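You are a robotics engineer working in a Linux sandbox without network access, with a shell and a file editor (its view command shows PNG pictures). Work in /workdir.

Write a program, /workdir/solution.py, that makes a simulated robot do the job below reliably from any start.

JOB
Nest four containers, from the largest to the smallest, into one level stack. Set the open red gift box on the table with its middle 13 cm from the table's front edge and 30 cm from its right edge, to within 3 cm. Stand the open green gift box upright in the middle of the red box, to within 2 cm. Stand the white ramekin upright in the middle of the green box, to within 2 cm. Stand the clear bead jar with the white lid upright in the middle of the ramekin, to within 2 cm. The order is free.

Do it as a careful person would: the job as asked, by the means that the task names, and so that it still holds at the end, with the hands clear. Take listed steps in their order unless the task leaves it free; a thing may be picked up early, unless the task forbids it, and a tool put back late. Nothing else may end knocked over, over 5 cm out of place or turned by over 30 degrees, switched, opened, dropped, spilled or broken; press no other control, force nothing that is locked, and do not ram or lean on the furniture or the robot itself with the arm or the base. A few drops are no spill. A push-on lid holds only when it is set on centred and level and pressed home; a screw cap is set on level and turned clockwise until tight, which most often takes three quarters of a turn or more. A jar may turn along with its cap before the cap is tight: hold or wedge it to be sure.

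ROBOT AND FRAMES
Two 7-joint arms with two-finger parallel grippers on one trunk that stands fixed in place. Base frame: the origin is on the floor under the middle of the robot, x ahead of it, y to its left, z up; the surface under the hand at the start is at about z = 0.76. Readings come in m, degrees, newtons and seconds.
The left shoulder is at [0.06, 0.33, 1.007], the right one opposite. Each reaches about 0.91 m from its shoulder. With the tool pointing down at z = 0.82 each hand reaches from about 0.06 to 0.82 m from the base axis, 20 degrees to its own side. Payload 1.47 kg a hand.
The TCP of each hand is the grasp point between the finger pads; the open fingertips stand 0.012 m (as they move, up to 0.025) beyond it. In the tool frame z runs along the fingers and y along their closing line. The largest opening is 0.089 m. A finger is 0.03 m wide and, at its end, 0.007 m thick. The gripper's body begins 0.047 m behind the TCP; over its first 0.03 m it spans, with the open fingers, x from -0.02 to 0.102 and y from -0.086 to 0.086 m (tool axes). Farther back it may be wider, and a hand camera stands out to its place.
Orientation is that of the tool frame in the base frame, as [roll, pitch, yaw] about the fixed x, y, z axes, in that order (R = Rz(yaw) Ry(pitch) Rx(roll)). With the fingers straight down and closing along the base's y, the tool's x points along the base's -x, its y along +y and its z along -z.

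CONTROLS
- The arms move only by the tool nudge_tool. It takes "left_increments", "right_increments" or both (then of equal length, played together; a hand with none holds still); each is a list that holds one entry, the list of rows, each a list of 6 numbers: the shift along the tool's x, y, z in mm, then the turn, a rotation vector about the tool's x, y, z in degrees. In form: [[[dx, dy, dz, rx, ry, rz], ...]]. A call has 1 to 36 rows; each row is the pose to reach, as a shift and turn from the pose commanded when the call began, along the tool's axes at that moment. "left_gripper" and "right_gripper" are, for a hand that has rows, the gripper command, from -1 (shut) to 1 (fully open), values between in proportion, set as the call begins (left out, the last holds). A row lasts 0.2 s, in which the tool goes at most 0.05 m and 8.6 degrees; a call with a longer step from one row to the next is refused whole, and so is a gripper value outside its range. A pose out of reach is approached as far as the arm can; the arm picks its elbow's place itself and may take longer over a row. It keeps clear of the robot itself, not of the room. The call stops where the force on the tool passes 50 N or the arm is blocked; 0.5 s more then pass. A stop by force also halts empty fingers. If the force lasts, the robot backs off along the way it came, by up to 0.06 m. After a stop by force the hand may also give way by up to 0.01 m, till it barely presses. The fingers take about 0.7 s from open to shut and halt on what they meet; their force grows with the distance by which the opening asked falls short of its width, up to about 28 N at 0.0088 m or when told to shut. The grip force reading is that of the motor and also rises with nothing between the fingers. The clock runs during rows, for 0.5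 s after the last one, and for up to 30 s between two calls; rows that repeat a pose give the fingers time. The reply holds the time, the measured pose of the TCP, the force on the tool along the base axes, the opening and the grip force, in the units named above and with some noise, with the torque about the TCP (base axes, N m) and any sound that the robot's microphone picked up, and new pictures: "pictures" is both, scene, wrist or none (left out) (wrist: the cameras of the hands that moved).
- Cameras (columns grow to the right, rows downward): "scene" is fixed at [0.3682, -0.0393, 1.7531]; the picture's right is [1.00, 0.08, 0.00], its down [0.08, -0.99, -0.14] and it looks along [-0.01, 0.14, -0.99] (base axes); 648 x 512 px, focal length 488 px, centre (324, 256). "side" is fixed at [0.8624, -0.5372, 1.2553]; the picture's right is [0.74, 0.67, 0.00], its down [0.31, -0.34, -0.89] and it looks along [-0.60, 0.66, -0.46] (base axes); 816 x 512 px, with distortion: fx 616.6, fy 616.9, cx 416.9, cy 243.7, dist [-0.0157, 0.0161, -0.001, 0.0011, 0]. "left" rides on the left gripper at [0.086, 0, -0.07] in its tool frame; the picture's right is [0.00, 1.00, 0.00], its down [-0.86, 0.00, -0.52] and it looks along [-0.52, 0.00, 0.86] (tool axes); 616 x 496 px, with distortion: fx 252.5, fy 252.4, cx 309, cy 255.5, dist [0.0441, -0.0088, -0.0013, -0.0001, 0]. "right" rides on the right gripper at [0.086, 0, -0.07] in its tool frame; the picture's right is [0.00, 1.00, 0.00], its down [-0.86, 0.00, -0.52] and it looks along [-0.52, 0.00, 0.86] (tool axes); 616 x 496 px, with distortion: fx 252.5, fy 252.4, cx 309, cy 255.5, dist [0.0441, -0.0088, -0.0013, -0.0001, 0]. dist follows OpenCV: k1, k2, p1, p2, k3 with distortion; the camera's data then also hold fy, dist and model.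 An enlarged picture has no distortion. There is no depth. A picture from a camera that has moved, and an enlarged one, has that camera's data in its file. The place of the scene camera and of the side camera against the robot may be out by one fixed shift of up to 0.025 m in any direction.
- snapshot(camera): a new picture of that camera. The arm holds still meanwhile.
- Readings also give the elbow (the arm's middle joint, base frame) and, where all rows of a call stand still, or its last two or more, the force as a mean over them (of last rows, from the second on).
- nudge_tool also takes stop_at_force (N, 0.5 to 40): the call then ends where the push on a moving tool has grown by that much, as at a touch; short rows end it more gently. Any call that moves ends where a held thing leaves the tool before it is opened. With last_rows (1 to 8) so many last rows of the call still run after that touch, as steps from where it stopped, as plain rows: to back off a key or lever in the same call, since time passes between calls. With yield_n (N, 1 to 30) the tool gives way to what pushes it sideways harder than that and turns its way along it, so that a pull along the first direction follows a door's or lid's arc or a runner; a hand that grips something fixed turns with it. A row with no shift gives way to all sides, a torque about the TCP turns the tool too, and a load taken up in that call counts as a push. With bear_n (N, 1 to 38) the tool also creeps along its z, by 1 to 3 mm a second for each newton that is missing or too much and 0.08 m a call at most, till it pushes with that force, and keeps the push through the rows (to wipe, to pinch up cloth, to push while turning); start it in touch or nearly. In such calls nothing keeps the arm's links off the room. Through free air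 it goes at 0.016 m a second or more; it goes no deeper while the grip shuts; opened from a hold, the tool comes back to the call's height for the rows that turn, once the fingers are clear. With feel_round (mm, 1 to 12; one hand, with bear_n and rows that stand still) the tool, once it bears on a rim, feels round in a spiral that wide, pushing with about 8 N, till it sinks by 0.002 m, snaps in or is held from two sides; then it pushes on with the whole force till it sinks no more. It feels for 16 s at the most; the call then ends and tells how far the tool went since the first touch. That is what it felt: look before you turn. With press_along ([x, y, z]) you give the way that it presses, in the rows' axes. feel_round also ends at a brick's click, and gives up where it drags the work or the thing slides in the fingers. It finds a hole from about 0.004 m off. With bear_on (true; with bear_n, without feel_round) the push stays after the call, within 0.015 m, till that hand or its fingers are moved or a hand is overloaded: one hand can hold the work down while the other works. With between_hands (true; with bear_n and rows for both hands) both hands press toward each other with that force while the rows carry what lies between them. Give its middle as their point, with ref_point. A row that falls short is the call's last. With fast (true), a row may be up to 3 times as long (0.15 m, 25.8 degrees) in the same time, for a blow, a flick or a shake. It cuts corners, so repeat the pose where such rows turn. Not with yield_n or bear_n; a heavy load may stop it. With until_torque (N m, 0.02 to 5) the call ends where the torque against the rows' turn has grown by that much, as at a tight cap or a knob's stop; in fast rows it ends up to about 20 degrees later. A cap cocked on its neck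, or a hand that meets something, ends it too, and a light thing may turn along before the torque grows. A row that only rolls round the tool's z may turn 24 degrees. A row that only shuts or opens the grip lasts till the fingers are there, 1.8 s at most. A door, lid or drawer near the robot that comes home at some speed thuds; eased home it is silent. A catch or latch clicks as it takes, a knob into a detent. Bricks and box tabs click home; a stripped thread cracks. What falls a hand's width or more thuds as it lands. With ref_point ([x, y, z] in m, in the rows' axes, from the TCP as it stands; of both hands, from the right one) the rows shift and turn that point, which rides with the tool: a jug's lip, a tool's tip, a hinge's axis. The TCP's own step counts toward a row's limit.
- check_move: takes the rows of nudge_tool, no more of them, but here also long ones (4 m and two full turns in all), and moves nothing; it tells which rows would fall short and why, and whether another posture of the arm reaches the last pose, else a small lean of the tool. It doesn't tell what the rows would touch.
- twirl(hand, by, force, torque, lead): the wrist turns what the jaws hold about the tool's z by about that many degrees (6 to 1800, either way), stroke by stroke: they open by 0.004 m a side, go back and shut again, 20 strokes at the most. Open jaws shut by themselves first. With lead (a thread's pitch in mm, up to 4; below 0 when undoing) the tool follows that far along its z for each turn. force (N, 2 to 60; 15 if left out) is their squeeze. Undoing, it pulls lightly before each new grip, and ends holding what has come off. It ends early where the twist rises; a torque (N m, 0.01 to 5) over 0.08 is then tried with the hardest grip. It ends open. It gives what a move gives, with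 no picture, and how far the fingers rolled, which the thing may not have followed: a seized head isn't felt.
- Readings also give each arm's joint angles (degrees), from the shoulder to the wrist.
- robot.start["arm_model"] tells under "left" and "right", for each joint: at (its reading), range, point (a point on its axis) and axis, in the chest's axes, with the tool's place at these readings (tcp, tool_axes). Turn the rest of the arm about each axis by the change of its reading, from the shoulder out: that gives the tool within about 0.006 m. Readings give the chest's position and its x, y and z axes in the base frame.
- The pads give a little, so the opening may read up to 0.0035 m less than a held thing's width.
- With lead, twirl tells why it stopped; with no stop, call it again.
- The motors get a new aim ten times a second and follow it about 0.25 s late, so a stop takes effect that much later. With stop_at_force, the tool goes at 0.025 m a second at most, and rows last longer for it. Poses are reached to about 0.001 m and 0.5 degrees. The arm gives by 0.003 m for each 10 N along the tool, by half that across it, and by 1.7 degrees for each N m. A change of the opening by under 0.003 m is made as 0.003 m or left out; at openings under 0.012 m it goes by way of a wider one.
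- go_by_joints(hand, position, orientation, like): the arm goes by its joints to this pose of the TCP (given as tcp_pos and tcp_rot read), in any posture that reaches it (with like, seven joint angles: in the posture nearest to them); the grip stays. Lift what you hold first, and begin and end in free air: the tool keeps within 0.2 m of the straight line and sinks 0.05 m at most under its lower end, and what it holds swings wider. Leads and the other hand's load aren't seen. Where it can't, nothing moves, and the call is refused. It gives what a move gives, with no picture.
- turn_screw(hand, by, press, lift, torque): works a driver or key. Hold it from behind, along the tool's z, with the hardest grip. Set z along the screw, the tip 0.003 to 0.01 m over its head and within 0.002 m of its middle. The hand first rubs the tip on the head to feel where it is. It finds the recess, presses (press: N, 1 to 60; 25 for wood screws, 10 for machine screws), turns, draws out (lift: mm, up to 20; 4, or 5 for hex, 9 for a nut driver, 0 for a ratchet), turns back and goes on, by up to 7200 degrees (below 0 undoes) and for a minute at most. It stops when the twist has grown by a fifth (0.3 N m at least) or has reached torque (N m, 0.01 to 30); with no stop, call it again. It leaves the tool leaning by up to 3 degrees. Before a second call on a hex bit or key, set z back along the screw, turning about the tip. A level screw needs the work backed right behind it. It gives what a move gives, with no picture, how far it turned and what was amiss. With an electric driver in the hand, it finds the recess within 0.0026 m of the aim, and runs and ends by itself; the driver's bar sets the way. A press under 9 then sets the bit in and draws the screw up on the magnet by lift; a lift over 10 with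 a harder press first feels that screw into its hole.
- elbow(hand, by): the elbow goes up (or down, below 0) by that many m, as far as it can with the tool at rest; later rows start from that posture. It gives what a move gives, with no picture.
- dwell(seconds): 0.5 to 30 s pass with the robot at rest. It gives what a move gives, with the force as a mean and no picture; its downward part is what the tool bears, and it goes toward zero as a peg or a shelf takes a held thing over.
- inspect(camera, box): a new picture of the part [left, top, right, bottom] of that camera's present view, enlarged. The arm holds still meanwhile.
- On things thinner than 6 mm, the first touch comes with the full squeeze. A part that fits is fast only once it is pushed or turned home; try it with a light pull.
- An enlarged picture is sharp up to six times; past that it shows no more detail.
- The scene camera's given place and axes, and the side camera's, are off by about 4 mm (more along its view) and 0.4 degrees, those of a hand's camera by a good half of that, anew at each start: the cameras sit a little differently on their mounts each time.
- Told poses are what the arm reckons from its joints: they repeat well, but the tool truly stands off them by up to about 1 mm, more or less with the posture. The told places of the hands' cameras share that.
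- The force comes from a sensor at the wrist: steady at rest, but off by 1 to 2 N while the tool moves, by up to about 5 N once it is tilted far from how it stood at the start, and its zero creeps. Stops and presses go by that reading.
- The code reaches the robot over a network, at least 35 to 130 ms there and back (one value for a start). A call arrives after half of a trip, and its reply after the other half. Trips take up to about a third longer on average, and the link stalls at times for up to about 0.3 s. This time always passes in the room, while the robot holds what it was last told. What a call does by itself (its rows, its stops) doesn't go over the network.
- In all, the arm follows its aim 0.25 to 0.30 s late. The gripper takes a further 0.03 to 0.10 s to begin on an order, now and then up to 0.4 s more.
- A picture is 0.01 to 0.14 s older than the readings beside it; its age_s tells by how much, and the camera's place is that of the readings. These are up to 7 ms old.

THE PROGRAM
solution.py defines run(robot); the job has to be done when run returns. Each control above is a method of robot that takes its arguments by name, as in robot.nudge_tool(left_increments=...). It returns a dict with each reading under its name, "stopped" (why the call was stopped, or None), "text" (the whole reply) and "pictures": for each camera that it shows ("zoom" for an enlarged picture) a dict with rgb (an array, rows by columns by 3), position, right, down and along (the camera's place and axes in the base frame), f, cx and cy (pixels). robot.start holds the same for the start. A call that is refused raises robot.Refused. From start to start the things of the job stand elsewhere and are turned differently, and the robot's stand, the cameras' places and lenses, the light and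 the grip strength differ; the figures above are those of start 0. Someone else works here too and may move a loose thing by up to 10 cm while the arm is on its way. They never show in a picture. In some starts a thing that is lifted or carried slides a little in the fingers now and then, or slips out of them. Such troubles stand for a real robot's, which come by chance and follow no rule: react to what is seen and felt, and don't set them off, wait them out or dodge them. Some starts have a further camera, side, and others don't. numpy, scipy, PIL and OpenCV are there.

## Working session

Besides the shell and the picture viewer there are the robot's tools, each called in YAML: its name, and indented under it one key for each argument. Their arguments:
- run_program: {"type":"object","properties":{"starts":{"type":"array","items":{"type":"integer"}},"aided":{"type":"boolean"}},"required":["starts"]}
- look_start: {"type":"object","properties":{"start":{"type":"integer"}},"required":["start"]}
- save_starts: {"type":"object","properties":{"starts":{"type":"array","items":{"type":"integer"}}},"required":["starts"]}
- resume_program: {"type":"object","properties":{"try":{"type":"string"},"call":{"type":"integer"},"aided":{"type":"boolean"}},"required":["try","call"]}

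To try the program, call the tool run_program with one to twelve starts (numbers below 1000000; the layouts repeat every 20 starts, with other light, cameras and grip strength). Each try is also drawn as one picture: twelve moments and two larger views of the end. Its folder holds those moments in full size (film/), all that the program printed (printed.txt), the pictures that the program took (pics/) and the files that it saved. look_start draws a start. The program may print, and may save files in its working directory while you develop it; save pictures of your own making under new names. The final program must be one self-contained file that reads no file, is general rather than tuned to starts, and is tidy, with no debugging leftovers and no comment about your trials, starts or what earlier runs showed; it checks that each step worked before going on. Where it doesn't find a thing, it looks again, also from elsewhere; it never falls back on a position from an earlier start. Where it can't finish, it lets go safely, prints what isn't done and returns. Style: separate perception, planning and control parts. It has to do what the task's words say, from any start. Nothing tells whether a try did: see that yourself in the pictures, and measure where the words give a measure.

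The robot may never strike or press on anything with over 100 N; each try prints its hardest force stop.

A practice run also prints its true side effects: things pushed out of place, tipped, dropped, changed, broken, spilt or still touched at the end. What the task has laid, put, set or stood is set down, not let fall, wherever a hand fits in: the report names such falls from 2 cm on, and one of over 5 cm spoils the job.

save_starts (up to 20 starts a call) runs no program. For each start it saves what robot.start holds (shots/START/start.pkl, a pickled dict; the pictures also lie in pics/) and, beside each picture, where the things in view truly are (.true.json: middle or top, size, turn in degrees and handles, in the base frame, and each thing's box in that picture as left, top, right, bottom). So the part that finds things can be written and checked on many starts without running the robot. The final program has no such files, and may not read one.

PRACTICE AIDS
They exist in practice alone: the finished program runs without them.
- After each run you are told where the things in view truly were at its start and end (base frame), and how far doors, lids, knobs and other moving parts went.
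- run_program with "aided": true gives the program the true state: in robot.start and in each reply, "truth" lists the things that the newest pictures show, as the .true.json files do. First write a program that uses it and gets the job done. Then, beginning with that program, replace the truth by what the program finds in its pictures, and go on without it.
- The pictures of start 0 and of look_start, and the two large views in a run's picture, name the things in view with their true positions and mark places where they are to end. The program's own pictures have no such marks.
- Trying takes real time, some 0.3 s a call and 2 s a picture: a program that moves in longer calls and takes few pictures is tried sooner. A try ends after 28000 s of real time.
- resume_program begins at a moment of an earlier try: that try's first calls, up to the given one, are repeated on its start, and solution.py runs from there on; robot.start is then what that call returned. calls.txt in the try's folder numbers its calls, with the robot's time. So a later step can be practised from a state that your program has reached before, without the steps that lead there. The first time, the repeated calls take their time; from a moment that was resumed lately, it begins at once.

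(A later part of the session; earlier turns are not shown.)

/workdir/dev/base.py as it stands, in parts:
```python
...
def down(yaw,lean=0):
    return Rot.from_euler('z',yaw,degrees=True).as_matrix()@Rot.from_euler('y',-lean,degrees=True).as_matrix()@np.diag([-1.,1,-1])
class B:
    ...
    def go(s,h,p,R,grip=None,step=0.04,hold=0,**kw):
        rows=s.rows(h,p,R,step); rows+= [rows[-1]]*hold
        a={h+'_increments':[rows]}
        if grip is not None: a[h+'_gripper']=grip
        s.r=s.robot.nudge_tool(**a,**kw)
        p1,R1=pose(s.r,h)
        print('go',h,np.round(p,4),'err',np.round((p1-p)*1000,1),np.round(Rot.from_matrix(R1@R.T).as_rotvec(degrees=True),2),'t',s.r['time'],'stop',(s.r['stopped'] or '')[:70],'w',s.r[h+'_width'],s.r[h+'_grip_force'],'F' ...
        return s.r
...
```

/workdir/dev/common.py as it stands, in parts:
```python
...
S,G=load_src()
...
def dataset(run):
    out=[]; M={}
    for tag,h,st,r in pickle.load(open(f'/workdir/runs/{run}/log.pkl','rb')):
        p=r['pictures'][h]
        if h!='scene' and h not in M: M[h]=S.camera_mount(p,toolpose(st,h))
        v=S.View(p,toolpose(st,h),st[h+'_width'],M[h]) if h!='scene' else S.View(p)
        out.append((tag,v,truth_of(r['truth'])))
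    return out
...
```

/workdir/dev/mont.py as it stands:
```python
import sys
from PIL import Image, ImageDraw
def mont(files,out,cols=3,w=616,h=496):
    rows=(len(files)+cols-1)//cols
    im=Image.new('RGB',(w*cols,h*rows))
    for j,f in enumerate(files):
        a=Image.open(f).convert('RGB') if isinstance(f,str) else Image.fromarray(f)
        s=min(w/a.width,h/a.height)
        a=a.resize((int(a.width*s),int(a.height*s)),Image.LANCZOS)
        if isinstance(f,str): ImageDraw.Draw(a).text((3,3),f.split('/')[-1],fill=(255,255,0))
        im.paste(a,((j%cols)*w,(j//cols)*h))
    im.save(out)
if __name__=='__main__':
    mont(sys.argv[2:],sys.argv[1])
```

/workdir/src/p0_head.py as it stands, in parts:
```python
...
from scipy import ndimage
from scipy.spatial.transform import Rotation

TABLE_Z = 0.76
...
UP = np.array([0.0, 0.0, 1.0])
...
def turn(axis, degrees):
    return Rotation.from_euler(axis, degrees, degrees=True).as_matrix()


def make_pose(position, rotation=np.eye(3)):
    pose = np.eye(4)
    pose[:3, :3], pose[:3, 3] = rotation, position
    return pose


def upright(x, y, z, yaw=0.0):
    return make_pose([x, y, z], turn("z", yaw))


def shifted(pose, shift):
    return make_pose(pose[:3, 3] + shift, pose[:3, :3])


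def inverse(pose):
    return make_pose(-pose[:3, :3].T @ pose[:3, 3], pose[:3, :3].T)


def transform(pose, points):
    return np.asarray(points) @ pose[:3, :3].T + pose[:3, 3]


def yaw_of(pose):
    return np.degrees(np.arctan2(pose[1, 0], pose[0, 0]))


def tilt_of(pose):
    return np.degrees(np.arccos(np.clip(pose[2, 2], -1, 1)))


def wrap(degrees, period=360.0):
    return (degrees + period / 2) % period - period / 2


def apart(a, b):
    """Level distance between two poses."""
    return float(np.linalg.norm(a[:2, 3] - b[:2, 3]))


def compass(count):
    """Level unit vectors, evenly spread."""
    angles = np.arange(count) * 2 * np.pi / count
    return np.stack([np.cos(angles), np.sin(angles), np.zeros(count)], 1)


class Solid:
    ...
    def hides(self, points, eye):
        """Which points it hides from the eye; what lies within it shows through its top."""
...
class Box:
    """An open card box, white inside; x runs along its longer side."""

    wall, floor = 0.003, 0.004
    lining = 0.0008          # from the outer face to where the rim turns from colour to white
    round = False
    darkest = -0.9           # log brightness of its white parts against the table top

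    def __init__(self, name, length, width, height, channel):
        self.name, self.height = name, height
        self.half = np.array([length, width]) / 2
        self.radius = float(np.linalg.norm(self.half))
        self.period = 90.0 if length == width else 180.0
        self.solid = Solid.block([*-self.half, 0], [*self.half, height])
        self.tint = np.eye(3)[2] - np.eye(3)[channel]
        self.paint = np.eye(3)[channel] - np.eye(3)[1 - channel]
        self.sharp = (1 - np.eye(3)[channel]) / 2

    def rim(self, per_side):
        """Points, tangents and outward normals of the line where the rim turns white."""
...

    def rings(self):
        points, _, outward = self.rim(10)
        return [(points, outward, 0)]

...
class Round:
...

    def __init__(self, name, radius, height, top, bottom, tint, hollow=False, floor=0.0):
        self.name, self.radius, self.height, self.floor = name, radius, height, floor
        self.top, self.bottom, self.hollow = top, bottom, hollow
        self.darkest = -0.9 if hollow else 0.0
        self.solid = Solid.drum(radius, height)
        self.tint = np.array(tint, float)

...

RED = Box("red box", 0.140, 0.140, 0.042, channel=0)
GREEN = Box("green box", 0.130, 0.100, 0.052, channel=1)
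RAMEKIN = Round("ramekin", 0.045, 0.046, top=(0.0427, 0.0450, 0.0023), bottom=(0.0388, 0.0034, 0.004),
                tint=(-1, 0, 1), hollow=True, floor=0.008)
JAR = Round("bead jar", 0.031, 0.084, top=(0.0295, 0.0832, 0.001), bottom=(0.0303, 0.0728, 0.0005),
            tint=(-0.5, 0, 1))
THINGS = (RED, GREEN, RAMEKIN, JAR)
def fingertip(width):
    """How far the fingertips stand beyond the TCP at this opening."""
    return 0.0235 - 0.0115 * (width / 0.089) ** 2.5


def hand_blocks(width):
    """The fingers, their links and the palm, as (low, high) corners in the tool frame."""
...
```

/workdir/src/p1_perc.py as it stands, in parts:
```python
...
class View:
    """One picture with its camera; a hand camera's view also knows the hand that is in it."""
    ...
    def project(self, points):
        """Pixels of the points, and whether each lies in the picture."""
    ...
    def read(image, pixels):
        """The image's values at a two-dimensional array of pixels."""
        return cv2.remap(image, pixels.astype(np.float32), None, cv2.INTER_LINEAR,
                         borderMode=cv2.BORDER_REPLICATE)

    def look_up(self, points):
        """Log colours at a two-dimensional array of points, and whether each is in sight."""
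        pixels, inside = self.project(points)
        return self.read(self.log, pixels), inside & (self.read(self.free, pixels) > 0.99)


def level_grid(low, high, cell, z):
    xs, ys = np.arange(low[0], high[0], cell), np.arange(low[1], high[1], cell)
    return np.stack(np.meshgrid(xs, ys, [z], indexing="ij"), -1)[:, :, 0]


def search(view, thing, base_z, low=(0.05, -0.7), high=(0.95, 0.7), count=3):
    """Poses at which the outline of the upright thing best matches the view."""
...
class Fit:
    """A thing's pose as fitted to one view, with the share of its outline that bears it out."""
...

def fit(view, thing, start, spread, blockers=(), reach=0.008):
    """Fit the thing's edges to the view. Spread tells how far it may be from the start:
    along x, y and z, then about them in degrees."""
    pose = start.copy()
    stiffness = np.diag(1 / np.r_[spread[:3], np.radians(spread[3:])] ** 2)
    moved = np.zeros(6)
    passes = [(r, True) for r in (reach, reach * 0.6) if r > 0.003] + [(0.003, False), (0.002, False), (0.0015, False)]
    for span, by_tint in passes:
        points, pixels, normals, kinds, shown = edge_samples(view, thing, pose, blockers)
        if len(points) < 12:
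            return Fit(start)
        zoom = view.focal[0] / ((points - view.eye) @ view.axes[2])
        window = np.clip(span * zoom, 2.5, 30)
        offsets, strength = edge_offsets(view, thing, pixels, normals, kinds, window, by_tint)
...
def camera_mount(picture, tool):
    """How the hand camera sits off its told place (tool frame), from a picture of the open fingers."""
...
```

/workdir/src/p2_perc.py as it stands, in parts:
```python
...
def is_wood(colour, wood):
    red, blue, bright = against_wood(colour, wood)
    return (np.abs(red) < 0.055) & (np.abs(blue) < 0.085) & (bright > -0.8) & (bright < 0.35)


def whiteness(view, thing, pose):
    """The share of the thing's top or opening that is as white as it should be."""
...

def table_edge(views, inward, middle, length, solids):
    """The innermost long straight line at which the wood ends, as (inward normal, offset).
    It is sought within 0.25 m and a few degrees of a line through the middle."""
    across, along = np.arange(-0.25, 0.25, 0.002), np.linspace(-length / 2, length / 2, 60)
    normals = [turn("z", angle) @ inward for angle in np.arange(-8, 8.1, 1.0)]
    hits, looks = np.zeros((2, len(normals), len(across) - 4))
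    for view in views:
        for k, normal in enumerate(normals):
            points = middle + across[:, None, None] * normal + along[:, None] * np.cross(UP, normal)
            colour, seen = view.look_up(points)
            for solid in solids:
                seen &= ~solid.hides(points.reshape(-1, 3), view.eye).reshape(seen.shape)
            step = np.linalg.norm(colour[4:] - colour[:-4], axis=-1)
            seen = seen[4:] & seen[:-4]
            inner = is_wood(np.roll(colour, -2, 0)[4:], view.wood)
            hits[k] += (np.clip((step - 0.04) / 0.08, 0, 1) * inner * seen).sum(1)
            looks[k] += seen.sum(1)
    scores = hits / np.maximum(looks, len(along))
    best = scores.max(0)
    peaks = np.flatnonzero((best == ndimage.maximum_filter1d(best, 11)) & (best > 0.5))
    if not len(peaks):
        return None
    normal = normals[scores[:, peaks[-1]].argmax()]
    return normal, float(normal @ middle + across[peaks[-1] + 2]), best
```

```bash
cd /workdir; python - <<'E'
s=open('src/p0_head.py').read()
s=s.replace("from scipy.spatial.transform import Rotation\n","from scipy.spatial.transform import Rotation\n")
s=s.replace('''def compass(count):''','''def top_of(thing, pose):
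    """The height of the thing's highest point."""
    return pose[2, 3] + thing.height * pose[2, 2] + thing.radius * np.sin(np.radians(tilt_of(pose)))


def turned_like(thing, pose, other):
    """The same placing of a symmetric thing, with its axes as near to the other's as can be."""
    change = yaw_of(inverse(pose) @ other)
    return pose @ upright(0, 0, 0, change if thing.round else change - wrap(change, thing.period))


def compass(count):''')
s=s.replace('''    def rings(self):
        points, _, outward = self.rim(10)
''','''    def outside(self, points):
        """Level distance of points in its own frame from its outline; below 0 within it."""
        return (np.abs(points[..., :2]) - self.half).max(-1)

    def rings(self):
        points, _, outward = self.rim(10)
''')
s=s.replace('''    def rings(self):
        """Level outlines''','''    def outside(self, points):
        """Level distance of points in its own frame from its outline; below 0 within it."""
        return np.linalg.norm(points[..., :2], axis=-1) - self.radius

    def rings(self):
        """Level outlines''')
s=s.replace('''    round = False
    darkest = -0.9 ''','''    round, hollow = False, True
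    darkest = -0.9 ''')
s=s.replace('''    def __init__(self, name, length, width, height, channel):
        self.name, self.height = name, height
''','''    def __init__(self, name, length, width, height, channel, contrast):
        self.name, self.height, self.contrast = name, height, contrast
''')
s=s.replace('''    def __init__(self, name, radius, height, top, bottom, tint, hollow=False, floor=0.0):
        self.name, self.radius, self.height, self.floor = name, radius, height, floor
        self.top, self.bottom, self.hollow = top, bottom, hollow
        self.darkest = -0.9 if hollow else 0.0
''','''    def __init__(self, name, radius, height, top, bottom, tint, contrast, wall=0.0, floor=0.0):
        self.name, self.radius, self.height, self.contrast = name, radius, height, contrast
        self.top, self.bottom, self.wall, self.floor = top, bottom, wall, floor
        self.hollow = wall > 0
        self.darkest = -0.9 if self.hollow else 0.0
''')
s=s.replace("0.042, channel=0)","0.042, channel=0, contrast=0.14)").replace("0.052, channel=1)","0.052, channel=1, contrast=0.0)")
s=s.replace("tint=(-1, 0, 1), hollow=True, floor=0.008)","tint=(-1, 0, 1), contrast=0.12, wall=0.0085, floor=0.008)").replace("tint=(-0.5, 0, 1))","tint=(-0.5, 0, 1), contrast=0.2)")
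s+='''

def hand_points(width):
    """Points on the leading faces of the fingers, the palm, the camera and the housing."""
    housing = [([0.06, -0.022, -0.09], [0.102, 0.022, -0.056]), ([-0.07, -0.03, -0.15], [0.06, 0.03, -0.09])]
    return np.array([(x, y, high[2]) for low, high in hand_blocks(width) + housing
                     for x in np.linspace(low[0], high[0], 3) for y in np.linspace(low[1], high[1], 3)])
'''
open('src/p0_head.py','w').write(s)

s=open('src/p1_perc.py').read()
s=s.replace('''def fit(view, thing, start, spread, blockers=(), reach=0.008):
    """Fit the thing's edges to the view. Spread tells how far it may be from the start:
    along x, y and z, then about them in degrees."""
    pose = start.copy()
    stiffness = np.diag(1 / np.r_[spread[:3], np.radians(spread[3:])] ** 2)
''','''def fit(view, thing, start, spread, blockers=(), reach=0.008, axes=np.eye(3)):
    """Fit the thing's edges to the view. Spread tells how far it may be from the start:
    along the three axes, then about them in degrees."""
    pose = start.copy()
    frame = np.kron(np.eye(2), axes)
    stiffness = frame @ np.diag(1 / np.r_[spread[:3], np.radians(spread[3:])] ** 2) @ frame.T
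''')
open('src/p1_perc.py','w').write(s)

s=open('src/p2_perc.py').read()
s=s[:s.index('def table_edge')]
s+='''STANDING = [0.01, 0.01, 0.0003, 0.1, 0.1, 6]
LEANING = [0.01, 0.01, 0.01, 8, 8, 6]


def sightings(view, thing, base_z, blockers=(), **area):
    """Fits of the thing, standing at this height, that have its outline and its colours."""
    if view.wood is None:
        return []
    fits = [fit(view, thing, start, STANDING, blockers) for start in search(view, thing, base_z, **area)]
    return [found for found in fits if found.merit > (0.55 if thing.round else 0.38)
            and found.colour > thing.contrast and whiteness(view, thing, found.pose) > 0.88]


def locate(views, thing):
    """Where on the table the views best agree that the thing stands, or None."""
    found = []
    for view in views:
        best = max(sightings(view, thing, TABLE_Z), key=lambda f: f.merit, default=None)
        if best is not None:
            found.append((best.merit * (0.5 if view.tool is None else 1.0), best.pose))
    if not found:
        return None
    votes = [weight + sum(w for w, other in found if apart(pose, other) < 0.04) for weight, pose in found]
    return found[int(np.argmax(votes))][1]


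def held_pose(view, thing, hold):
    """The pose of a held thing in the tool frame, which may have slid since it was hold; or None."""
    spread = [0.004, 0.0007, 0.008, 2.0 if thing.round else 0.6, 5, 2.0 if thing.round else 0.6]
    best = Fit(None)
    for slide, twist in ((0, 0), (0.008, 0), (0.016, 0), (0.024, 0), (0.004, 9), (0.004, -9),
                         (0.014, 9), (0.014, -9)):
        start = view.tool @ make_pose([0, 0, slide], turn("y", twist)) @ hold
        found = fit(view, thing, start, spread, reach=0.005, axes=view.tool[:3, :3])
        if found.support > best.support + 0.03:
            best = found
        if best.support > 0.85:
            break
    return inverse(view.tool) @ best.pose if best.support > 0.6 else None


def table_edge(views, inward, middle, length, solids):
    """The innermost long straight line at which the wood ends, as (inward normal, offset).
    It is sought within 0.25 m and a few degrees of a line through the middle."""
    cell, stretches, run = 0.002, 24, 6
    across, along = np.arange(-0.25, 0.25, cell), np.linspace(-length / 2, length / 2, stretches * run)
    normals = [turn("z", angle) @ inward for angle in np.arange(-8, 8.1, 1.0)]
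    hits, looks = np.zeros((2, len(normals), len(across) - 6))
    for view in views:
        for k, normal in enumerate(normals):
            points = middle + across[:, None, None] * normal + along[:, None] * np.cross(UP, normal)
            colour, seen = view.look_up(points)
            colour = ndimage.uniform_filter1d(colour.reshape(-1, stretches, run, 3).mean(2), 3, axis=0)
            seen = seen.reshape(-1, stretches, run).all(2)
            for solid in solids:
                seen &= ~solid.hides(points[:, run // 2::run].reshape(-1, 3), view.eye).reshape(seen.shape)
            seen = seen[6:] & seen[:-6]
            step = np.linalg.norm(colour[6:] - colour[:-6], axis=-1)
            hits[k] += (np.clip((step - 0.07) / 0.08, 0, 1) * is_wood(colour[6:], view.wood) * seen).sum(1)
            looks[k] += seen.sum(1)
    scores = hits / np.maximum(looks, stretches)
    best = ndimage.gaussian_filter1d(scores.max(0), 1.5)
    peaks = np.flatnonzero((best == ndimage.maximum_filter1d(best, 11)) & (best > 0.5))
    if not len(peaks):
        return None
    normal = normals[scores[:, peaks[-1]].argmax()]
    return normal, float(normal @ middle + across[peaks[-1] + 3])


def table_corner(views, solids):
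    """The pose of the table's front right corner, with x and y along its edges; or None."""
    views = [view for view in views if view.tool is not None and view.wood is not None]
    front = table_edge(views, np.eye(3)[0], np.array([0.22, 0.05, TABLE_Z]), 0.7, solids)
    if front is None:
        return None
    right = table_edge(views, np.cross(UP, front[0]), np.array([front[1] + 0.16, -0.42, TABLE_Z]), 0.28, solids)
    if right is None:
        return None
    x, y = np.linalg.solve([front[0][:2], right[0][:2]], [front[1], right[1]])
    return upright(x, y, TABLE_Z, np.degrees(np.arctan2(front[0][1], front[0][0])))


class Clutter:
    """An upper bound on the height of whatever else stands on the table. A point is known to be
    free once a camera has seen bare wood behind it."""

    cell, low, high = 0.005, np.array([0.05, -0.7]), np.array([1.0, 0.7])
    levels = np.arange(0, 0.171, 0.01)

    def __init__(self):
        self.grid = level_grid(self.low, self.high, self.cell, TABLE_Z)
        self.heights = np.full(self.grid.shape[:2], self.levels[-1])

    def carve(self, view):
        if view.wood is None:
            return
        bare = is_wood(cv2.GaussianBlur(view.log, (0, 0), 1.0), view.wood) * view.free
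        bare = cv2.erode(bare, np.ones((3, 3)))
        for row, points in zip(self.heights, self.grid):
            unknown = np.flatnonzero(row > 0)
            if len(unknown):
                pixels, inside = view.project(points[unknown, None] + self.levels[:, None] * UP)
                free = inside & (view.read(bare, pixels) > 0.9)
                row[unknown] = np.minimum(row[unknown], np.where(free, self.levels, np.inf).min(1))

    def leave_out(self, thing, pose):
        """What stands at this place is one of the known things, not clutter."""
        self.heights[thing.outside(transform(inverse(pose), self.grid)) < 0.01] = 0

    def end_at(self, corner):
        self.heights[(transform(inverse(corner), self.grid)[..., :2] < 0.01).any(-1)] = 0

    def top(self, points):
        index = np.round((points[..., :2] - self.low) / self.cell).astype(int)
        index = np.clip(index, 0, np.array(self.heights.shape) - 1)
        return TABLE_Z + self.heights[index[..., 0], index[..., 1]]
'''
open('src/p2_perc.py','w').write(s)
E
cat > src/p3_plan.py <<'E'


# ---------------------------------------------------------------------------
# Planning
# ---------------------------------------------------------------------------

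SHOULDERS = {"left": np.array([0.06, 0.33, 1.007]), "right": np.array([0.06, -0.33, 1.007])}
HANDEDNESS = {"left": 1, "right": -1}
TOOL_LENGTH, WRIST_REACH = 0.247, 0.68
TRAVEL_Z = 0.98              # the empty hand moves about at this height
CLEARANCE = 0.016            # under a carried thing


def pointing_down(heading, lean=0.0):
    """The tool's rotation with its camera facing along the heading and its fingers leaning that way."""
    return turn("z", heading) @ turn("y", -lean) @ np.diag([-1.0, 1.0, -1.0])


def bearing(side, position):
    away = position - SHOULDERS[side]
    return np.degrees(np.arctan2(away[1], away[0]))


def wrist_turn(side, tool):
    """How far the last joint stands from the middle of its range, in degrees."""
    heading = np.degrees(np.arctan2(-tool[0, 1], tool[1, 1]))
    return wrap(HANDEDNESS[side] * (heading - bearing(side, tool[:3, 3])) - 140)


def heading_of(side, tool):
    """The tool's heading, counted through the turn that the wrist can make."""
    return bearing(side, tool[:3, 3]) + HANDEDNESS[side] * (140 + wrist_turn(side, tool))


def strain(side, tool):
    """A cost that grows as a tool pose nears the limits of the arm."""
    wrist = transform(tool, -TOOL_LENGTH * UP) - SHOULDERS[side]
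    return (100 * max(0, np.linalg.norm(wrist) - WRIST_REACH) + 40 * max(0, 0.28 - np.linalg.norm(wrist[:2]))
            + 0.2 * max(0, abs(wrist_turn(side, tool)) - 150))


def blend(side, start, end, shares):
    """Tool rotations from one pose to another, turning the way that the wrist allows."""
    first, last = heading_of(side, start), heading_of(side, end)
    begin = turn("z", -first) @ start[:3, :3]
    change = Rotation.from_matrix(begin.T @ turn("z", -last) @ end[:3, :3]).as_rotvec()
    return [turn("z", first + share * (last - first)) @ begin @ Rotation.from_rotvec(share * change).as_matrix()
            for share in shares]


def line(side, start, end, step, swing=7.0):
    """Tool poses along the straight way, at most a step and a swing apart."""
    way = end[:3, 3] - start[:3, 3]
    turns = np.array([start[:3, :3]] + blend(side, start, end, np.arange(1, 9) / 8))
    angle = np.degrees(Rotation.from_matrix(turns[:-1].transpose(0, 2, 1) @ turns[1:]).magnitude().sum())
    count = int(np.ceil(max(np.linalg.norm(way) / step, angle / swing, 1)))
    shares = np.arange(1, count + 1) / count
    return [make_pose(start[:3, 3] + share * way, rotation)
            for share, rotation in zip(shares, blend(side, start, end, shares))]


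def backed(tool, distance):
    return shifted(tool, -distance * tool[:3, 2])


def withdrawn(tool):
    """The tool drawn back along its fingers to the travelling height."""
    return backed(tool, max(0.0, (tool[2, 3] - TRAVEL_Z) / tool[2, 2]))


def lookout(side, position, height=TRAVEL_Z):
    """A reachable tool pose from which the camera sees this place well."""
    heading = HANDEDNESS[side] * max(0.0, HANDEDNESS[side] * bearing(side, position))
    ahead = turn("z", heading)[:, 0]
    tools = [make_pose(np.r_[position[:2], height] + shift * ahead, pointing_down(heading))
             for shift in np.arange(-0.25, 0.2, 0.01)]
    return min(tools, key=lambda tool: strain(side, tool) + apart(tool, make_pose(position + 0.02 * ahead)))


class Terrain:
    """What a hand or a carried thing has to keep clear of: the clutter and the other things."""

    def __init__(self, clutter, poses, without):
        self.clutter = clutter
        self.others = [(thing, pose) for thing, pose in poses.items() if thing is not without]

    def things_top(self, points, margin, hollow=False):
        """The height of the known things near each point; with hollow, only their walls count."""
        top = np.full(points.shape[:-1], TABLE_Z)
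        for thing, pose in self.others:
            level = upright(*transform(pose, UP * thing.height), yaw_of(pose))
            outside = thing.outside(transform(inverse(level), points))
            near = outside < margin
            if hollow and thing.hollow:
                near &= outside > -thing.wall - margin
            top = np.where(near, np.maximum(top, top_of(thing, pose)), top)
        return top

    def top(self, points, margin):
        return np.maximum(self.things_top(points, margin), self.clutter.top(points))

    def crowding(self, tool, width):
        """A cost for how far the hand at this pose reaches into or near anything."""
        points = transform(tool, hand_points(width))
        cost = 0.0
        for margin, weight in ((0.0, 20.0), (0.004, 1.0), (0.012, 0.4)):
            cost += weight * (self.things_top(points, margin, hollow=True) + margin > points[:, 2]).any()
        around = points + 0.012 * compass(4)[:, None]
        return cost + 200 * np.clip(self.clutter.top(around) - points[:, 2], 0, 0.05).mean()


class Handling:
    """How a thing is gripped: the width between the pads, the opening before and after, and how
    far the fingertips reach down past its top."""

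    def __init__(self, width, opening, release, depth):
        self.width, self.opening, self.release, self.depth = width, opening, release, depth


HANDLING = {RED: Handling(0.003, 0.016, 0.016, 0.0315), GREEN: Handling(0.003, 0.016, 0.010, 0.0365),
            RAMEKIN: Handling(0.0085, 0.024, 0.015, 0.028), JAR: Handling(0.061, 0.084, 0.076, 0.036)}
ELBOW_ROOM = 0.004           # a nested thing stands this far off the middle, to make room for a finger


def grips(thing):
    """Tool poses in the thing's frame that hold it: the jar by its lid, the others by a wall."""
    handling = HANDLING[thing]
    z = thing.height - handling.depth + fingertip(handling.width)
    if thing is JAR:
        return [make_pose([0, 0, z], pointing_down(heading, lean))
                for heading in range(0, 360, 15) for lean in (0, 12, -12, 24, -24)]
    if thing is RAMEKIN:
        walls = [(azimuth, thing.radius - 0.005, 3.0) for azimuth in range(0, 360, 15)]
    else:
        walls = [(azimuth, thing.half[1] - thing.wall / 2, 0.0) for azimuth in range(90, 450, int(thing.period))]
    return [upright(0, 0, 0, azimuth) @ make_pose([reach, 0, z], turn("y", flare) @ pointing_down(heading))
            for azimuth, reach, flare in walls for heading in (90, -90)]


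def seats(thing, grip, container):
    """Poses, in the frame of what it goes into, in which a thing so gripped can be let go."""
    if container is None or thing is JAR:
        floor = 0.0 if container is None else container.floor
        return [upright(0, 0, floor, yaw) for yaw in range(0, 360, 30 if thing.round else 90)]
    azimuth = np.degrees(np.arctan2(grip[1, 3], grip[0, 3]))
    return [upright(0, 0, 0, side) @ upright(-ELBOW_ROOM, 0, container.floor, -azimuth)
            for side in range(0, 360, int(container.period))]


class Plan:
    """Which hand takes a thing by which grip, and in which pose it sets it down."""

    def __init__(self, side, grip, seat, cost):
        self.side, self.grip, self.seat, self.cost = side, grip, seat, cost


def plans(thing, pose, container, base, terrain, tools):
    """All ways to move the thing from its pose to a seat on the base pose, the easiest first."""
    found = []
    for grip in grips(thing):
        take = pose @ grip
        crowding = terrain.crowding(take, HANDLING[thing].opening) + 0.01 * (180 - tilt_of(take))
        for side, tool in tools.items():
            cost = (crowding + strain(side, take) + strain(side, withdrawn(take)) + apart(tool, take)
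                    + 0.001 * abs(heading_of(side, take) - heading_of(side, tool)))
            for seat in seats(thing, grip, container):
                put = base @ seat @ grip
                swing = abs(heading_of(side, put) - heading_of(side, take))
                found.append(Plan(side, grip, seat, cost + 0.004 * swing + strain(side, withdrawn(put))))
    return sorted(found, key=lambda plan: plan.cost)


def footprint(thing, margin=0.0):
    """Points that cover the thing's underside and a margin round it, in its own frame."""
    reach = thing.radius + margin + 0.008
    points = level_grid((-reach, -reach), (reach, reach), 0.008, 0.0).reshape(-1, 3)
    return points[thing.outside(points) <= margin]


def carrying_path(side, thing, hold, start, end, terrain, clearance=CLEARANCE):
    """Tool poses that take a held thing from one pose to above another, no higher than is needed
    to keep the clearance, by the straight way or a bow that passes round an obstacle."""
    way = (end - start)[:3, 3] * [1, 1, 0]
    tools = start @ inverse(hold), end @ inverse(hold)
    swing = abs(heading_of(side, tools[1]) - heading_of(side, tools[0]))
    shares = np.linspace(0, 1, int(max(np.linalg.norm(way) / 0.012, swing / 3.5)) + 2)
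    rotations = blend(side, *tools, np.clip((shares - 0.1) / 0.8, 0, 1))
    underside, hand = footprint(thing, 0.012), transform(inverse(hold), hand_points(HANDLING[thing].width))
    best_cost, best = np.inf, None
    for bow in (0, 0.3, -0.3, 0.6, -0.6):
        places = start[:3, 3] * [1, 1, 0] + np.outer(shares, way) + np.outer(bow * shares * (1 - shares), np.cross(UP, way))
        gone = np.r_[0, np.cumsum(np.linalg.norm(np.diff(places, axis=0), axis=1))]
        poses = [make_pose(place, rotation @ hold[:3, :3]) for place, rotation in zip(places, rotations)]
        needed = []
        for pose, distance in zip(poses, gone):
            margin = min(0.002 + 0.4 * distance, 0.012)
            points = transform(pose, np.vstack([underside[thing.outside(underside) <= margin], hand]))
            needed.append((terrain.top(points, 0.002) - points[:, 2]).max() + clearance)
        needed = ndimage.maximum_filter1d(needed, 3)
        heights = (needed - 2.0 * np.abs(gone - gone[:, None])).max(1)
        cost = heights.mean() + heights.max() + 0.3 * gone[-1]
        if cost < best_cost:
            best_cost, best = cost, [shifted(pose, UP * z) @ inverse(hold) for pose, z in zip(poses, heights)]
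    return best


def spare_spot(thing, pose, terrain, corner, goal):
    """The nearest place on the table where the thing can stand out of the way, or None."""
    room, yaw = footprint(thing, 0.025), yaw_of(pose)
    places = transform(corner, level_grid((0.03, 0.03), (0.45, 0.9), 0.02, 0.0).reshape(-1, 3))
    for place in sorted(places, key=lambda p: np.linalg.norm(p - pose[:3, 3])):
        spot = upright(*place, yaw)
        points = transform(spot, room)
        if (transform(inverse(corner), points)[:, :2].min() > 0 and terrain.top(points, 0.0).max() <= TABLE_Z
                and RED.outside(transform(inverse(goal), points)).min() > 0.01):
            return spot
    return None
E
```

```text
(no output)
```

```bash
cd /workdir; python - <<'E'
s=open('src/p2_perc.py').read()
s=s.replace('''STANDING = [0.01, 0.01, 0.0003, 0.1, 0.1, 6]
LEANING = [0.01, 0.01, 0.01, 8, 8, 6]

''','''STANDING = [0.01, 0.01, 0.0003, 0.1, 0.1, 6]
LEANING = [0.01, 0.01, 0.01, 8, 8, 6]


def nested_z(thing):
    """The height of the thing's underside in the finished stack."""
    return TABLE_Z + sum(lower.floor for lower in THINGS[:THINGS.index(thing)])


def at_rest(thing, pose):
    """The pose set exactly upright on the table or in the stack, if it is nearly so; else None."""
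    z = min((TABLE_Z, nested_z(thing)), key=lambda height: abs(height - pose[2, 3]))
    if abs(z - pose[2, 3]) > 0.008 or tilt_of(pose) > 6:
        return None
    return upright(*transform(pose, UP * thing.height)[:2], z, yaw_of(pose))

''')
s=s.replace('''def held_pose(view''','''def track(view, thing, pose, blockers):
    """The pose of a thing that should be within a centimetre of where it was, or None."""
    standing = at_rest(thing, pose)
    found = Fit(None) if standing is None else fit(view, thing, standing, STANDING, blockers)
    if found.support < 0.7:
        leaning = fit(view, thing, pose, LEANING, blockers)
        if leaning.support > found.support + 0.15:
            found = leaning
    return found.pose if found.support > 0.5 and found.shown > 0.12 else None


def seek(view, thing, blockers):
    """The pose of a thing anywhere in a close view, on the table or in the stack; or None."""
    found = [f for z in {TABLE_Z, nested_z(thing)} for f in sightings(view, thing, z, blockers)]
    return max(found, key=lambda f: f.merit).pose if found else None


def held_pose(view''')
open('src/p2_perc.py','w').write(s)
s=open('src/p3_plan.py').read()
s=s.replace("np.linalg.norm(way) / 0.012, swing / 3.5","np.linalg.norm(way) / 0.014, swing / 4.5")
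s=s.replace('''    def __init__(self, clutter, poses, without):
        self.clutter = clutter
        self.others = [(thing, pose) for thing, pose in poses.items() if thing is not without]
''','''    def __init__(self, clutter, poses, without):
        self.clutter = clutter
        self.others = [(thing, pose) for thing, pose in poses.items() if thing not in without]
''')
open('src/p3_plan.py','w').write(s)
E
cat > src/p4_ctrl.py <<'E'


# ---------------------------------------------------------------------------
# Control
# ---------------------------------------------------------------------------

GUARD_Z = 0.94               # below this height the hand comes down slowly, ready to stop at a touch
SURVEY = [("left", (0.32, 0.20)), ("right", (0.32, -0.26)), ("left", (0.50, 0.05)), ("right", (0.50, -0.15)),
          ("left", (0.48, 0.36)), ("right", (0.45, -0.38)), ("left", (0.36, 0.45)), ("right", (0.30, -0.05))]


class Setback(Exception):
    """A step did not go as planned; the job goes on from a fresh look."""


class Arm:
    """One arm with its gripper and its camera."""

    def __init__(self, robot, side):
        self.robot, self.side = robot, side
        self.note(robot.start)
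        self.mount = None
        self.holding = None

    def note(self, reply):
        rotation = Rotation.from_euler("xyz", reply[f"{self.side}_tcp_rot"], degrees=True)
        self.tool = make_pose(reply[f"{self.side}_tcp_pos"], rotation.as_matrix())
        self.width = reply[f"{self.side}_width"]

    def view_of(self, picture):
        if self.mount is None and self.width > 0.0875:
            self.mount = camera_mount(picture, self.tool)
        return View(picture, self.tool, self.width, np.eye(4) if self.mount is None else self.mount)

    def look(self):
        return self.view_of(self.robot.snapshot(camera=self.side)["pictures"][self.side])

    def rows(self, poses):
        steps = [inverse(self.tool) @ pose for pose in poses]
        rows = [np.r_[1000 * step[:3, 3], Rotation.from_matrix(step[:3, :3]).as_rotvec(degrees=True)] for step in steps]
        return {f"{self.side}_increments": [np.array(rows).tolist()]}

    def through(self, poses, step, swing=7.0):
        return [pose for start, end in zip([self.tool] + poses, poses) for pose in line(self.side, start, end, step, swing)]

    def can_reach(self, poses):
        reply = self.robot.check_move(**self.rows(self.through(poses, 1.0, 80.0)))
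        return "would fall short" not in reply["text"]

    def play(self, poses, **options):
        """Run the rows; tell whether they were stopped."""
        reply = self.robot.nudge_tool(**self.rows(poses), **options)
        self.note(reply)
        if self.holding and abs(self.width - HANDLING[self.holding].width) > 0.002 + 0.1 * self.width:
            lost, self.holding = self.holding, None
            raise Setback(f"the {lost.name} is not in the fingers")
        return reply["stopped"] is not None

    def move(self, *poses, step=0.04, opening=None):
        """Go through the poses, or raise a setback."""
        options = {} if opening is None else {f"{self.side}_gripper": opening / 0.0445 - 1}
        path = self.through(list(poses), step)
        stopped = any(self.play(path[k:k + 24], **options) for k in range(0, len(path), 24))
        if stopped or np.linalg.norm((self.tool - path[-1])[:3, 3]) > 0.008:
            raise Setback(f"the {self.side} hand did not get where it was sent")

    def feel(self, *poses, force=5.0):
        """Go slowly through the poses; tell whether a touch ended the move."""
        path = self.through(list(poses), 0.005, 2.0)
        return any(self.play(path[k:k + 36], stop_at_force=force) for k in range(0, len(path), 36))

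    def set_opening(self, opening):
        self.holding = None
        self.play([self.tool] * 4, **{f"{self.side}_gripper": opening / 0.0445 - 1})

    def withdraw(self):
        """Draw the empty fingers out and up to the travelling height."""
        if self.tool[2, 3] < TRAVEL_Z - 0.01:
            way = np.linalg.norm((withdrawn(self.tool) - self.tool)[:3, 3])
            self.move(*[backed(self.tool, d) for d in (0.006, 0.018, 0.034, 0.054) if d < way], withdrawn(self.tool))

    def travel(self, tool, opening=0.089):
        self.withdraw()
        if np.abs(self.tool - tool).max() > 0.01 or abs(self.width - opening) > 0.002:
            self.move(tool, tool, opening=opening)

    def park(self):
        self.travel(lookout(self.side, np.array([0.32, 0.47 * HANDEDNESS[self.side], TABLE_Z]), 1.05))


class Job:
    """Moves one thing at a time, and decides each step from where the things were last seen."""

    def __init__(self, robot):
        self.robot = robot
        self.arms = {side: Arm(robot, side) for side in SHOULDERS}
        self.clutter = Clutter()
        self.poses = {}
        self.corner = self.goal = None
        self.failed = []

    # Looking

    def use(self, side):
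        """The arm of this side, with the other one out of its way."""
        for arm in self.arms.values():
            if arm.side != side:
                arm.park()
        return self.arms[side]

    def look_at(self, side, position, height=TRAVEL_Z):
        arm = self.use(side)
        arm.travel(lookout(side, np.r_[position[:2], TABLE_Z], height))
        view = arm.look()
        self.clutter.carve(view)
        return view

    def scene_view(self):
        return View(self.robot.snapshot(camera="scene")["pictures"]["scene"])

    def solids(self, without=None):
        return [thing.solid.at(pose, 0.002) for thing, pose in self.poses.items() if thing is not without]

    def record(self, thing, pose):
        self.poses[thing] = turned_like(thing, pose, self.poses.get(thing, pose))
        self.clutter.leave_out(thing, pose)

    def survey(self):
        """Find the four things and the table's corner."""
        views = [arm.view_of(self.robot.start["pictures"][side]) for side, arm in self.arms.items()]
        for view in views:
            self.clutter.carve(view)
        for count, (side, position) in enumerate(SURVEY):
            views.append(self.look_at(side, position, 1.08))
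            if count % 2 == 0:
                continue
            views.append(self.scene_view())
            for thing in THINGS:
                pose = self.poses[thing] if thing in self.poses else locate(views, thing)
                if pose is not None:
                    self.record(thing, pose)
            if self.corner is None:
                self.corner = table_corner(views, self.solids())
            if self.corner is not None and len(self.poses) == len(THINGS):
                break
        if self.corner is not None:
            self.goal = self.corner @ upright(FROM_FRONT, FROM_RIGHT, 0)
            self.clutter.end_at(self.corner)

    def update(self, view, thing):
        """Find the thing in a close view, where it was or elsewhere; tell whether it was found."""
        blockers = self.solids(without=thing)
        pose = track(view, thing, self.poses[thing], blockers)
        if pose is None:
            pose = seek(view, thing, blockers)
        if pose is not None:
            self.record(thing, pose)
        return pose is not None

    def find(self, thing, side=None):
        """Look at the thing from above; if it is gone, look for it from other places first."""
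        places = [None] + sorted(SURVEY, key=lambda spot: np.linalg.norm(spot[1] - self.poses[thing][:2, 3]))
        for place in places:
            if place is not None:
                pose = locate([self.look_at(*place, 1.08), self.scene_view()], thing)
                if pose is None:
                    continue
                self.record(thing, pose)
            position = self.poses[thing][:3, 3]
            view = self.look_at(side or ("left" if position[1] > -0.03 else "right"), position)
            if self.update(view, thing):
                return view
        raise Setback(f"the {thing.name} is nowhere to be seen")

    def stack(self):
        """The red box and what is nested in it, from the bottom up."""
        things = [RED] if RED in self.poses else []
        for lower, thing in zip(THINGS, THINGS[1:]):
            if lower in things and thing in self.poses and is_nested(thing, self.poses[thing], self.poses[lower]):
                things.append(thing)
        return things

    def update_stack(self, view, stack):
        """Follow the stack by its upper box, then each thing in it; tell whether it was seen."""
        guide = stack[:2][-1]
        before = self.poses[guide]
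        if not self.update(view, guide):
            return False
        others = [thing for thing in stack if thing is not guide]
        for thing in others:
            self.poses[thing] = self.poses[guide] @ inverse(before) @ self.poses[thing]
        for thing in others:
            pose = track(view, thing, self.poses[thing], self.solids(without=thing))
            if pose is not None:
                self.record(thing, pose)
        return True

    def check_hold(self, arm, thing, view):
        """Measure how the thing sits in the fingers."""
        hold = held_pose(view, thing, inverse(arm.tool) @ self.poses[thing])
        if hold is None:
            raise Setback(f"the {thing.name} has shifted in the fingers")
        self.poses[thing] = arm.tool @ hold
        return hold

    # Handling

    def choose(self, thing, container, base):
        """The easiest plan that the arm can carry out and that has not failed here before."""
        pose, terrain = self.poses[thing], Terrain(self.clutter, self.poses, [thing])
        tools = {side: arm.tool for side, arm in self.arms.items()}
        for plan in plans(thing, pose, container, base, terrain, tools)[:40]:
            take, put = pose @ plan.grip, base @ plan.seat @ plan.grip
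            if any(np.abs(take - blocked).max() < 0.02 for blocked in self.failed):
                continue
            if self.use(plan.side).can_reach([withdrawn(take), take, shifted(put, UP * 0.07), put, withdrawn(put)]):
                return plan
        raise Setback(f"no hand can reach the {thing.name}")

    def pick(self, arm, thing, grip):
        handling = HANDLING[thing]
        take = self.poses[thing] @ grip
        arm.travel(withdrawn(take), handling.opening)
        arm.move(backed(take, (take[2, 3] - GUARD_Z) / take[2, 2]))
        for distances in ([0.025], [0.015, -handling.depth]):
            take = self.poses[thing] @ grip
            touched = arm.feel(*[backed(take, handling.depth + d) for d in distances])
            pose = track(arm.look(), thing, self.poses[thing], self.solids(without=thing))
            if pose is None or apart(pose, self.poses[thing]) > (0.004 if len(distances) > 1 else 0.02):
                raise Setback(f"the {thing.name} is no longer where it was")
            if touched:
                self.failed.append(take)
                raise Setback(f"the hand met something on its way to the {thing.name}")
            self.record(thing, pose)
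        arm.set_opening(0.0)
        arm.holding = thing

    def move_held(self, arm, thing, move, *poses, **options):
        """Make a move of the arm and keep the held thing's pose in step with it."""
        hold = inverse(arm.tool) @ self.poses[thing]
        try:
            return move(*poses, **options)
        finally:
            self.poses[thing] = arm.tool @ hold

    def carry(self, arm, thing, target):
        """Lift the thing and bring it above the target, checking the hold before it nears it."""
        self.move_held(arm, thing, arm.move, shifted(arm.tool, UP * 0.02), step=0.01)
        hold = self.check_hold(arm, thing, arm.look())
        for gap in (RED.radius + thing.radius + 0.015, 0.0):
            terrain = Terrain(self.clutter, self.poses, [thing])
            path = carrying_path(arm.side, thing, hold, self.poses[thing], target, terrain)
            path = [tool for tool in path if apart(tool @ hold, target) >= gap]
            if len(path) > 3 or not gap:
                self.move_held(arm, thing, arm.move, *path, step=0.03)
                if gap:
                    hold = self.check_hold(arm, thing, arm.look())

    def line_up(self, arm, thing, container, seat):
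        """Bring the held thing right above its seat in the container, as both are seen together."""
        for _ in range(4):
            view = arm.look()
            hold = self.check_hold(arm, thing, view)
            if not self.update_stack(view, list(THINGS[:THINGS.index(thing)])):
                raise Setback(f"the {container.name} is no longer where it was")
            target = at_rest(container, self.poses[container]) @ seat
            above = shifted(target, UP * (top_of(container, self.poses[container]) + 0.012 - target[2, 3]))
            underside = footprint(thing)
            error = np.abs(transform(above, underside) - transform(self.poses[thing], underside))[:, :2].max()
            if error > 0.03:
                raise Setback(f"the {container.name} has been moved")
            self.move_held(arm, thing, arm.move, above @ inverse(hold), step=0.01)
            if error < 0.003:
                break
        return target

    def lower(self, arm, thing, target):
        """Lower the held thing till it touches; tell whether it then stands on the target."""
        hold = inverse(arm.tool) @ self.poses[thing]
        touched = self.move_held(arm, thing, arm.feel, shifted(target, UP * -0.012) @ inverse(hold), force=4.0)
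        if not touched or abs(self.poses[thing][2, 3] - target[2, 3]) > 0.004:
            self.check_hold(arm, thing, arm.look())
        return abs(self.poses[thing][2, 3] - target[2, 3]) < 0.005 and tilt_of(self.poses[thing]) < 4

    def insert(self, arm, thing, container, base, seat):
        for _ in range(4):
            target = base @ seat if container is None else self.line_up(arm, thing, container, seat)
            height = self.poses[thing][2, 3]
            if self.lower(arm, thing, target):
                return
            rise = max(height - self.poses[thing][2, 3], 0.008)
            self.move_held(arm, thing, arm.move, shifted(arm.tool, UP * rise), step=0.01)
        raise Setback(f"the {thing.name} does not go down into place")

    def let_go(self, arm, thing):
        arm.set_opening(HANDLING[thing].release)
        arm.withdraw()

    def put_aside(self, arm):
        """Stand what the hand holds on a free part of the table, by touch, and let go."""
        thing = arm.holding
        pose, terrain = self.poses[thing], Terrain(self.clutter, self.poses, [thing])
        spot = spare_spot(thing, pose, terrain, self.corner, self.goal)
        hold = inverse(arm.tool) @ pose
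        if spot is not None:
            path = carrying_path(arm.side, thing, hold, pose, spot, terrain, 2 * CLEARANCE)
            self.move_held(arm, thing, arm.move, *path, step=0.03)
        down = TABLE_Z - 0.01 - self.poses[thing][2, 3]
        self.move_held(arm, thing, arm.feel, shifted(arm.tool, UP * down), force=4.0)
        self.let_go(arm, thing)

    def transfer(self, thing, container, base):
        plan = self.choose(thing, container, base)
        arm = self.arms[plan.side]
        self.pick(arm, thing, plan.grip)
        self.carry(arm, thing, base @ plan.seat)
        self.insert(arm, thing, container, base, plan.seat)
        self.let_go(arm, thing)
        view = self.find(thing, arm.side)
        if thing in self.stack():
            self.update_stack(view, self.stack())

    def recover(self):
        """Bring both hands up and empty, after setting down what they hold."""
        for arm in self.arms.values():
            if arm.holding:
                self.put_aside(arm)
            if arm.tool[2, 3] < GUARD_Z and arm.width < 0.012:
                arm.set_opening(0.016)
            arm.withdraw()

    # The job

    def undone(self):
        """The things that are not yet in their places."""
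        placed = self.goal is not None and RED in self.poses and is_placed(self.poses[RED], self.goal)
        return [thing for thing in THINGS if not placed or thing not in self.stack()]

    def step(self):
        thing = self.undone()[0]
        self.find(thing)
        if thing not in self.undone():
            return
        if thing is RED:
            self.transfer(RED, None, self.goal)
        else:
            container = THINGS[THINGS.index(thing) - 1]
            self.transfer(thing, container, self.poses[container])

    def work(self):
        self.survey()
        for _ in range(16):
            if not self.undone() or self.goal is None or self.undone()[0] not in self.poses:
                break
            try:
                self.recover()
                self.step()
            except Setback as setback:
                print(f"Looking again: {setback}.")


def run(robot):
    job = Job(robot)
    try:
        job.work()
    finally:
        job.recover()
        for arm in job.arms.values():
            arm.park()
    left = ", ".join(thing.name for thing in job.undone())
    print(f"Not in place: {left}." if left else "All four containers are nested in their place.")
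E
cat >> src/p3_plan.py <<'E'


def is_placed(pose, goal):
    """Whether the red box stands level on the table, well within the distance allowed."""
    return at_rest(RED, pose) is not None and apart(pose, goal) < 0.018


def is_nested(thing, pose, container_pose):
    """Whether the thing stands upright in its container, well within the distance allowed."""
    return at_rest(thing, pose) is not None and apart(pose, container_pose) < 0.014
E
cat > dev/hook.py <<'E'


# ---- development hook (not part of the final program) ----
import pickle, time as _time, traceback
_run = run
_LOG = []
class _Proxy:
    def __init__(s, robot): s.r = robot; s.start = robot.start; s.Refused = robot.Refused; s.t = 0; _LOG.append(('start', {}, robot.start))
    def __getattr__(s, name):
        def call(**kw):
            r = getattr(s.r, name)(**kw); _LOG.append((name, kw, r))
            if 'time' in r: s.t = r['time']
            if name == 'nudge_tool':
                h = 'left' if 'left_increments' in kw else 'right'
                _dbg(f"t{s.t:.0f} {h} n{len(kw[h+'_increments'][0])} g{kw.get(h+'_gripper','')!s:.5} -> {r[h+'_tcp_pos']} {r[h+'_tcp_rot']} w{r[h+'_width']} F{r[h+'_wrist_force']} {(r['stopped'] or '')[:75]}")
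            elif name == 'check_move': _dbg('check', r['text'][:150])
            else: _dbg('picture', len(_LOG) - 1, kw)
            return r
        return call
_F = None
def _dbg(*a):
    print(*a, file=_F, flush=True)
def _p(p): return 'None' if p is None else f"{np.round(p[:3,3],4).tolist()} yaw {yaw_of(p):.1f} tilt {tilt_of(p):.1f}"
def _truth(thing):
    for name, kw, r in _LOG[::-1]:
        if r.get('pictures'):
            for t in r.get('truth', []):
                if 'centre' in t and 'size' in t:
                    n = t['name']
                    if n == 'gift box': n = 'red box' if t['size'][1] > 0.12 else 'green box'
                    if n == thing.name: return f"TRUE {t['centre'][:2]} z{t['foot_top_z'][0]} yaw {t['yaw']} tilt {t['tilt']}"
            return ''
_fit = fit
_depth = [0]
def fit(view, thing, *a, **k):
    f = _fit(view, thing, *a, **k)
    if _depth[0]: _dbg(f"      fit s{f.support:.2f} v{f.shown:.2f} c{f.colour:.2f} {_p(f.pose)}")
    return f
def _wrap(name, verbose):
    g = globals()[name]
    def w(view, thing, *a, **k):
        _depth[0] += verbose
        p = g(view, thing, *a, **k)
        _depth[0] -= verbose
        q = view.tool @ p if name == 'held_pose' and p is not None else p
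        _dbg(f"   {name} {thing.name}: {_p(q)} {_truth(thing)}" + (f" hold {np.round(p[:3,3]*1000,1)}" if q is not p else ''))
        return p
    globals()[name] = w
for _n, _v in (('track', 1), ('seek', 1), ('held_pose', 1), ('locate', 0)): _wrap(_n, _v)
_choose = Job.choose
def _ch(self, thing, *a):
    p = _choose(self, thing, *a); t = self.poses[thing] @ p.grip
    _dbg(f"PLAN {thing.name} {p.side} cost {p.cost:.2f} heading {heading_of(p.side, t):.0f} lean {180-tilt_of(t):.0f} goal {_p(self.goal)}")
    return p
Job.choose = _ch
_init = Setback.__init__
def _si(self, m): _init(self, m); _dbg('SETBACK', m)
Setback.__init__ = _si
def run(robot):
    global _F
    _F = open('debug.txt', 'w'); t0 = _time.process_time(); P = _Proxy(robot)
    try: _run(P)
    except Exception: traceback.print_exc(file=_F); print(traceback.format_exc()[-600:])
    print(f"time {P.t:.0f} cpu {_time.process_time()-t0:.0f}")
    pickle.dump(_LOG, open('log.pkl', 'wb')); _F.close()
E
cat > build.sh <<'E'
#!/bin/bash
cd /workdir; cat src/p*.py > solution.py
if [ "$1" = dev ]; then cat dev/hook.py >> solution.py; fi
python -c "import ast;ast.parse(open('solution.py').read())"; wc -l solution.py
E
chmod +x build.sh; ./build.sh dev
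cd dev; cat > t13.py <<'E'
from common import *
for run in ('004_start4','004_start11','004_start8'):
    try: D=dataset(run)
    except Exception as e: print(e); continue
    views=[v for tag,v,T in D if tag=='survey']; T=D[2][2]
    t0=time.time(); P={t:S.locate(views,t) for t in S.THINGS}; print([np.round((P[t]-T[t.name])[:2,3],4) for t in P if t.name in T],time.time()-t0)
    t0=time.time(); c=S.table_corner(views,[t.solid.at(p,.002) for t,p in P.items()]); print(c[:2,3],S.yaw_of(c),time.time()-t0)
    cl=S.Clutter(); t0=time.time()
    for v in views[:2]: cl.carve(v)
    for t,p in P.items(): cl.leave_out(t,p)
    cl.end_at(c); print('carve',time.time()-t0)
    goal=c@S.upright(.13,.3,0); tools={'left':views[0].tool,'right':views[1].tool}; base=goal; cont=None
    for t in S.THINGS:
        t0=time.time(); ter=S.Terrain(cl,P,[t]); pl=S.plans(t,P[t],cont,base,ter,tools); p=pl[0]; t1=time.time()
        path=S.carrying_path(p.side,t,S.inverse(p.grip),P[t],base@p.seat,ter)
        print(t.name,p.side,round(p.cost,2),round(S.heading_of(p.side,P[t]@p.grip)),round(S.heading_of(p.side,base@p.seat@p.grip)),round(t1-t0,2),round(time.time()-t1,2),[round((x@S.inverse(p.grip))[2,3]-.76,3) for x in path])
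        P[t]=base=base@p.seat; cont=t
E
python t13.py 2>&1 | sed 's/np.float64//g'
```

```text
1299 solution.py
[array([-0.0001,  0.0021]), array([-0.0008,  0.0009]), array([0.0013, 0.0015]), array([0.0032, 0.0036])] 3.4358749389648438
[ 0.24233777 -0.38923049] -1.0 0.5997507572174072
carve 0.17038846015930176
red box left 0.58 0 -1 0.01 0.02 [(0.016), (0.016), (0.016), (0.016), (0.016), (0.016), (0.016), (0.016), (0.016), (0.016), (0.016), (0.016), (0.016), (0.016), (0.016), (0.016), (0.016)]
green box left 0.16 90 89 0.01 0.03 [(0.036), (0.036), (0.036), (0.036), (0.036), (0.036), (0.036), (0.036), (0.036), (0.036), (0.036), (0.036), (0.036), (0.016), (0.016), (0.03), (0.058), (0.058), (0.058), (0.058), (0.058), (0.058), (0.058), (0.058), (0.058), (0.058), (0.058), (0.058)]
ramekin right 0.06 0 -1 0.05 0.02 [(0.016), (0.016), (0.019), (0.045), (0.072), (0.072), (0.072), (0.072), (0.072), (0.072), (0.072), (0.072), (0.072), (0.072), (0.072)]
bead jar left 0.24 0 -1 0.22 0.02 [(0.016), (0.016), (0.026), (0.036), (0.036), (0.036), (0.016), (0.031), (0.058), (0.072), (0.072), (0.072), (0.072), (0.072), (0.072), (0.072), (0.072), (0.072), (0.072)]
[array([0.0002, 0.0009]), array([-0.0003,  0.0001]), array([-0.0005,  0.0016]), array([-0.0016,  0.0014])] 3.226608991622925
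[ 0.24315936 -0.34216155] -1.0 0.6096830368041992
carve 0.16443777084350586
red box left 0.57 26 -1 0.01 0.02 [(0.016), (0.016), (0.016), (0.016), (0.016), (0.016), (0.016), (0.016), (0.016), (0.016), (0.016), (0.016), (0.016), (0.016), (0.016), (0.016), (0.016)]
green box left 0.23 90 89 0.01 0.04 [(0.046), (0.066), (0.066), (0.066), (0.066), (0.066), (0.066), (0.038), (0.016), (0.016), (0.016), (0.016), (0.016), (0.016), (0.016), (0.016), (0.016), (0.031), (0.058), (0.058), (0.058), (0.058), (0.058), (0.058), (0.058), (0.058), (0.058), (0.058), (0.058), (0.058)]
ramekin right 0.14 0 -1 0.05 0.02 [(0.016), (0.016), (0.016), (0.016), (0.017), (0.044), (0.072), (0.072), (0.072), (0.072), (0.072), (0.072), (0.072), (0.072), (0.072), (0.072)]
bead jar left 0.49 -30 -31 0.23 0.02 [(0.016), (0.016), (0.016), (0.03), (0.058), (0.058), (0.072), (0.072), (0.072), (0.072), (0.072), (0.072), (0.072), (0.072)]
[Errno 2] No such file or directory: '/workdir/runs/004_start8/log.pkl'
```

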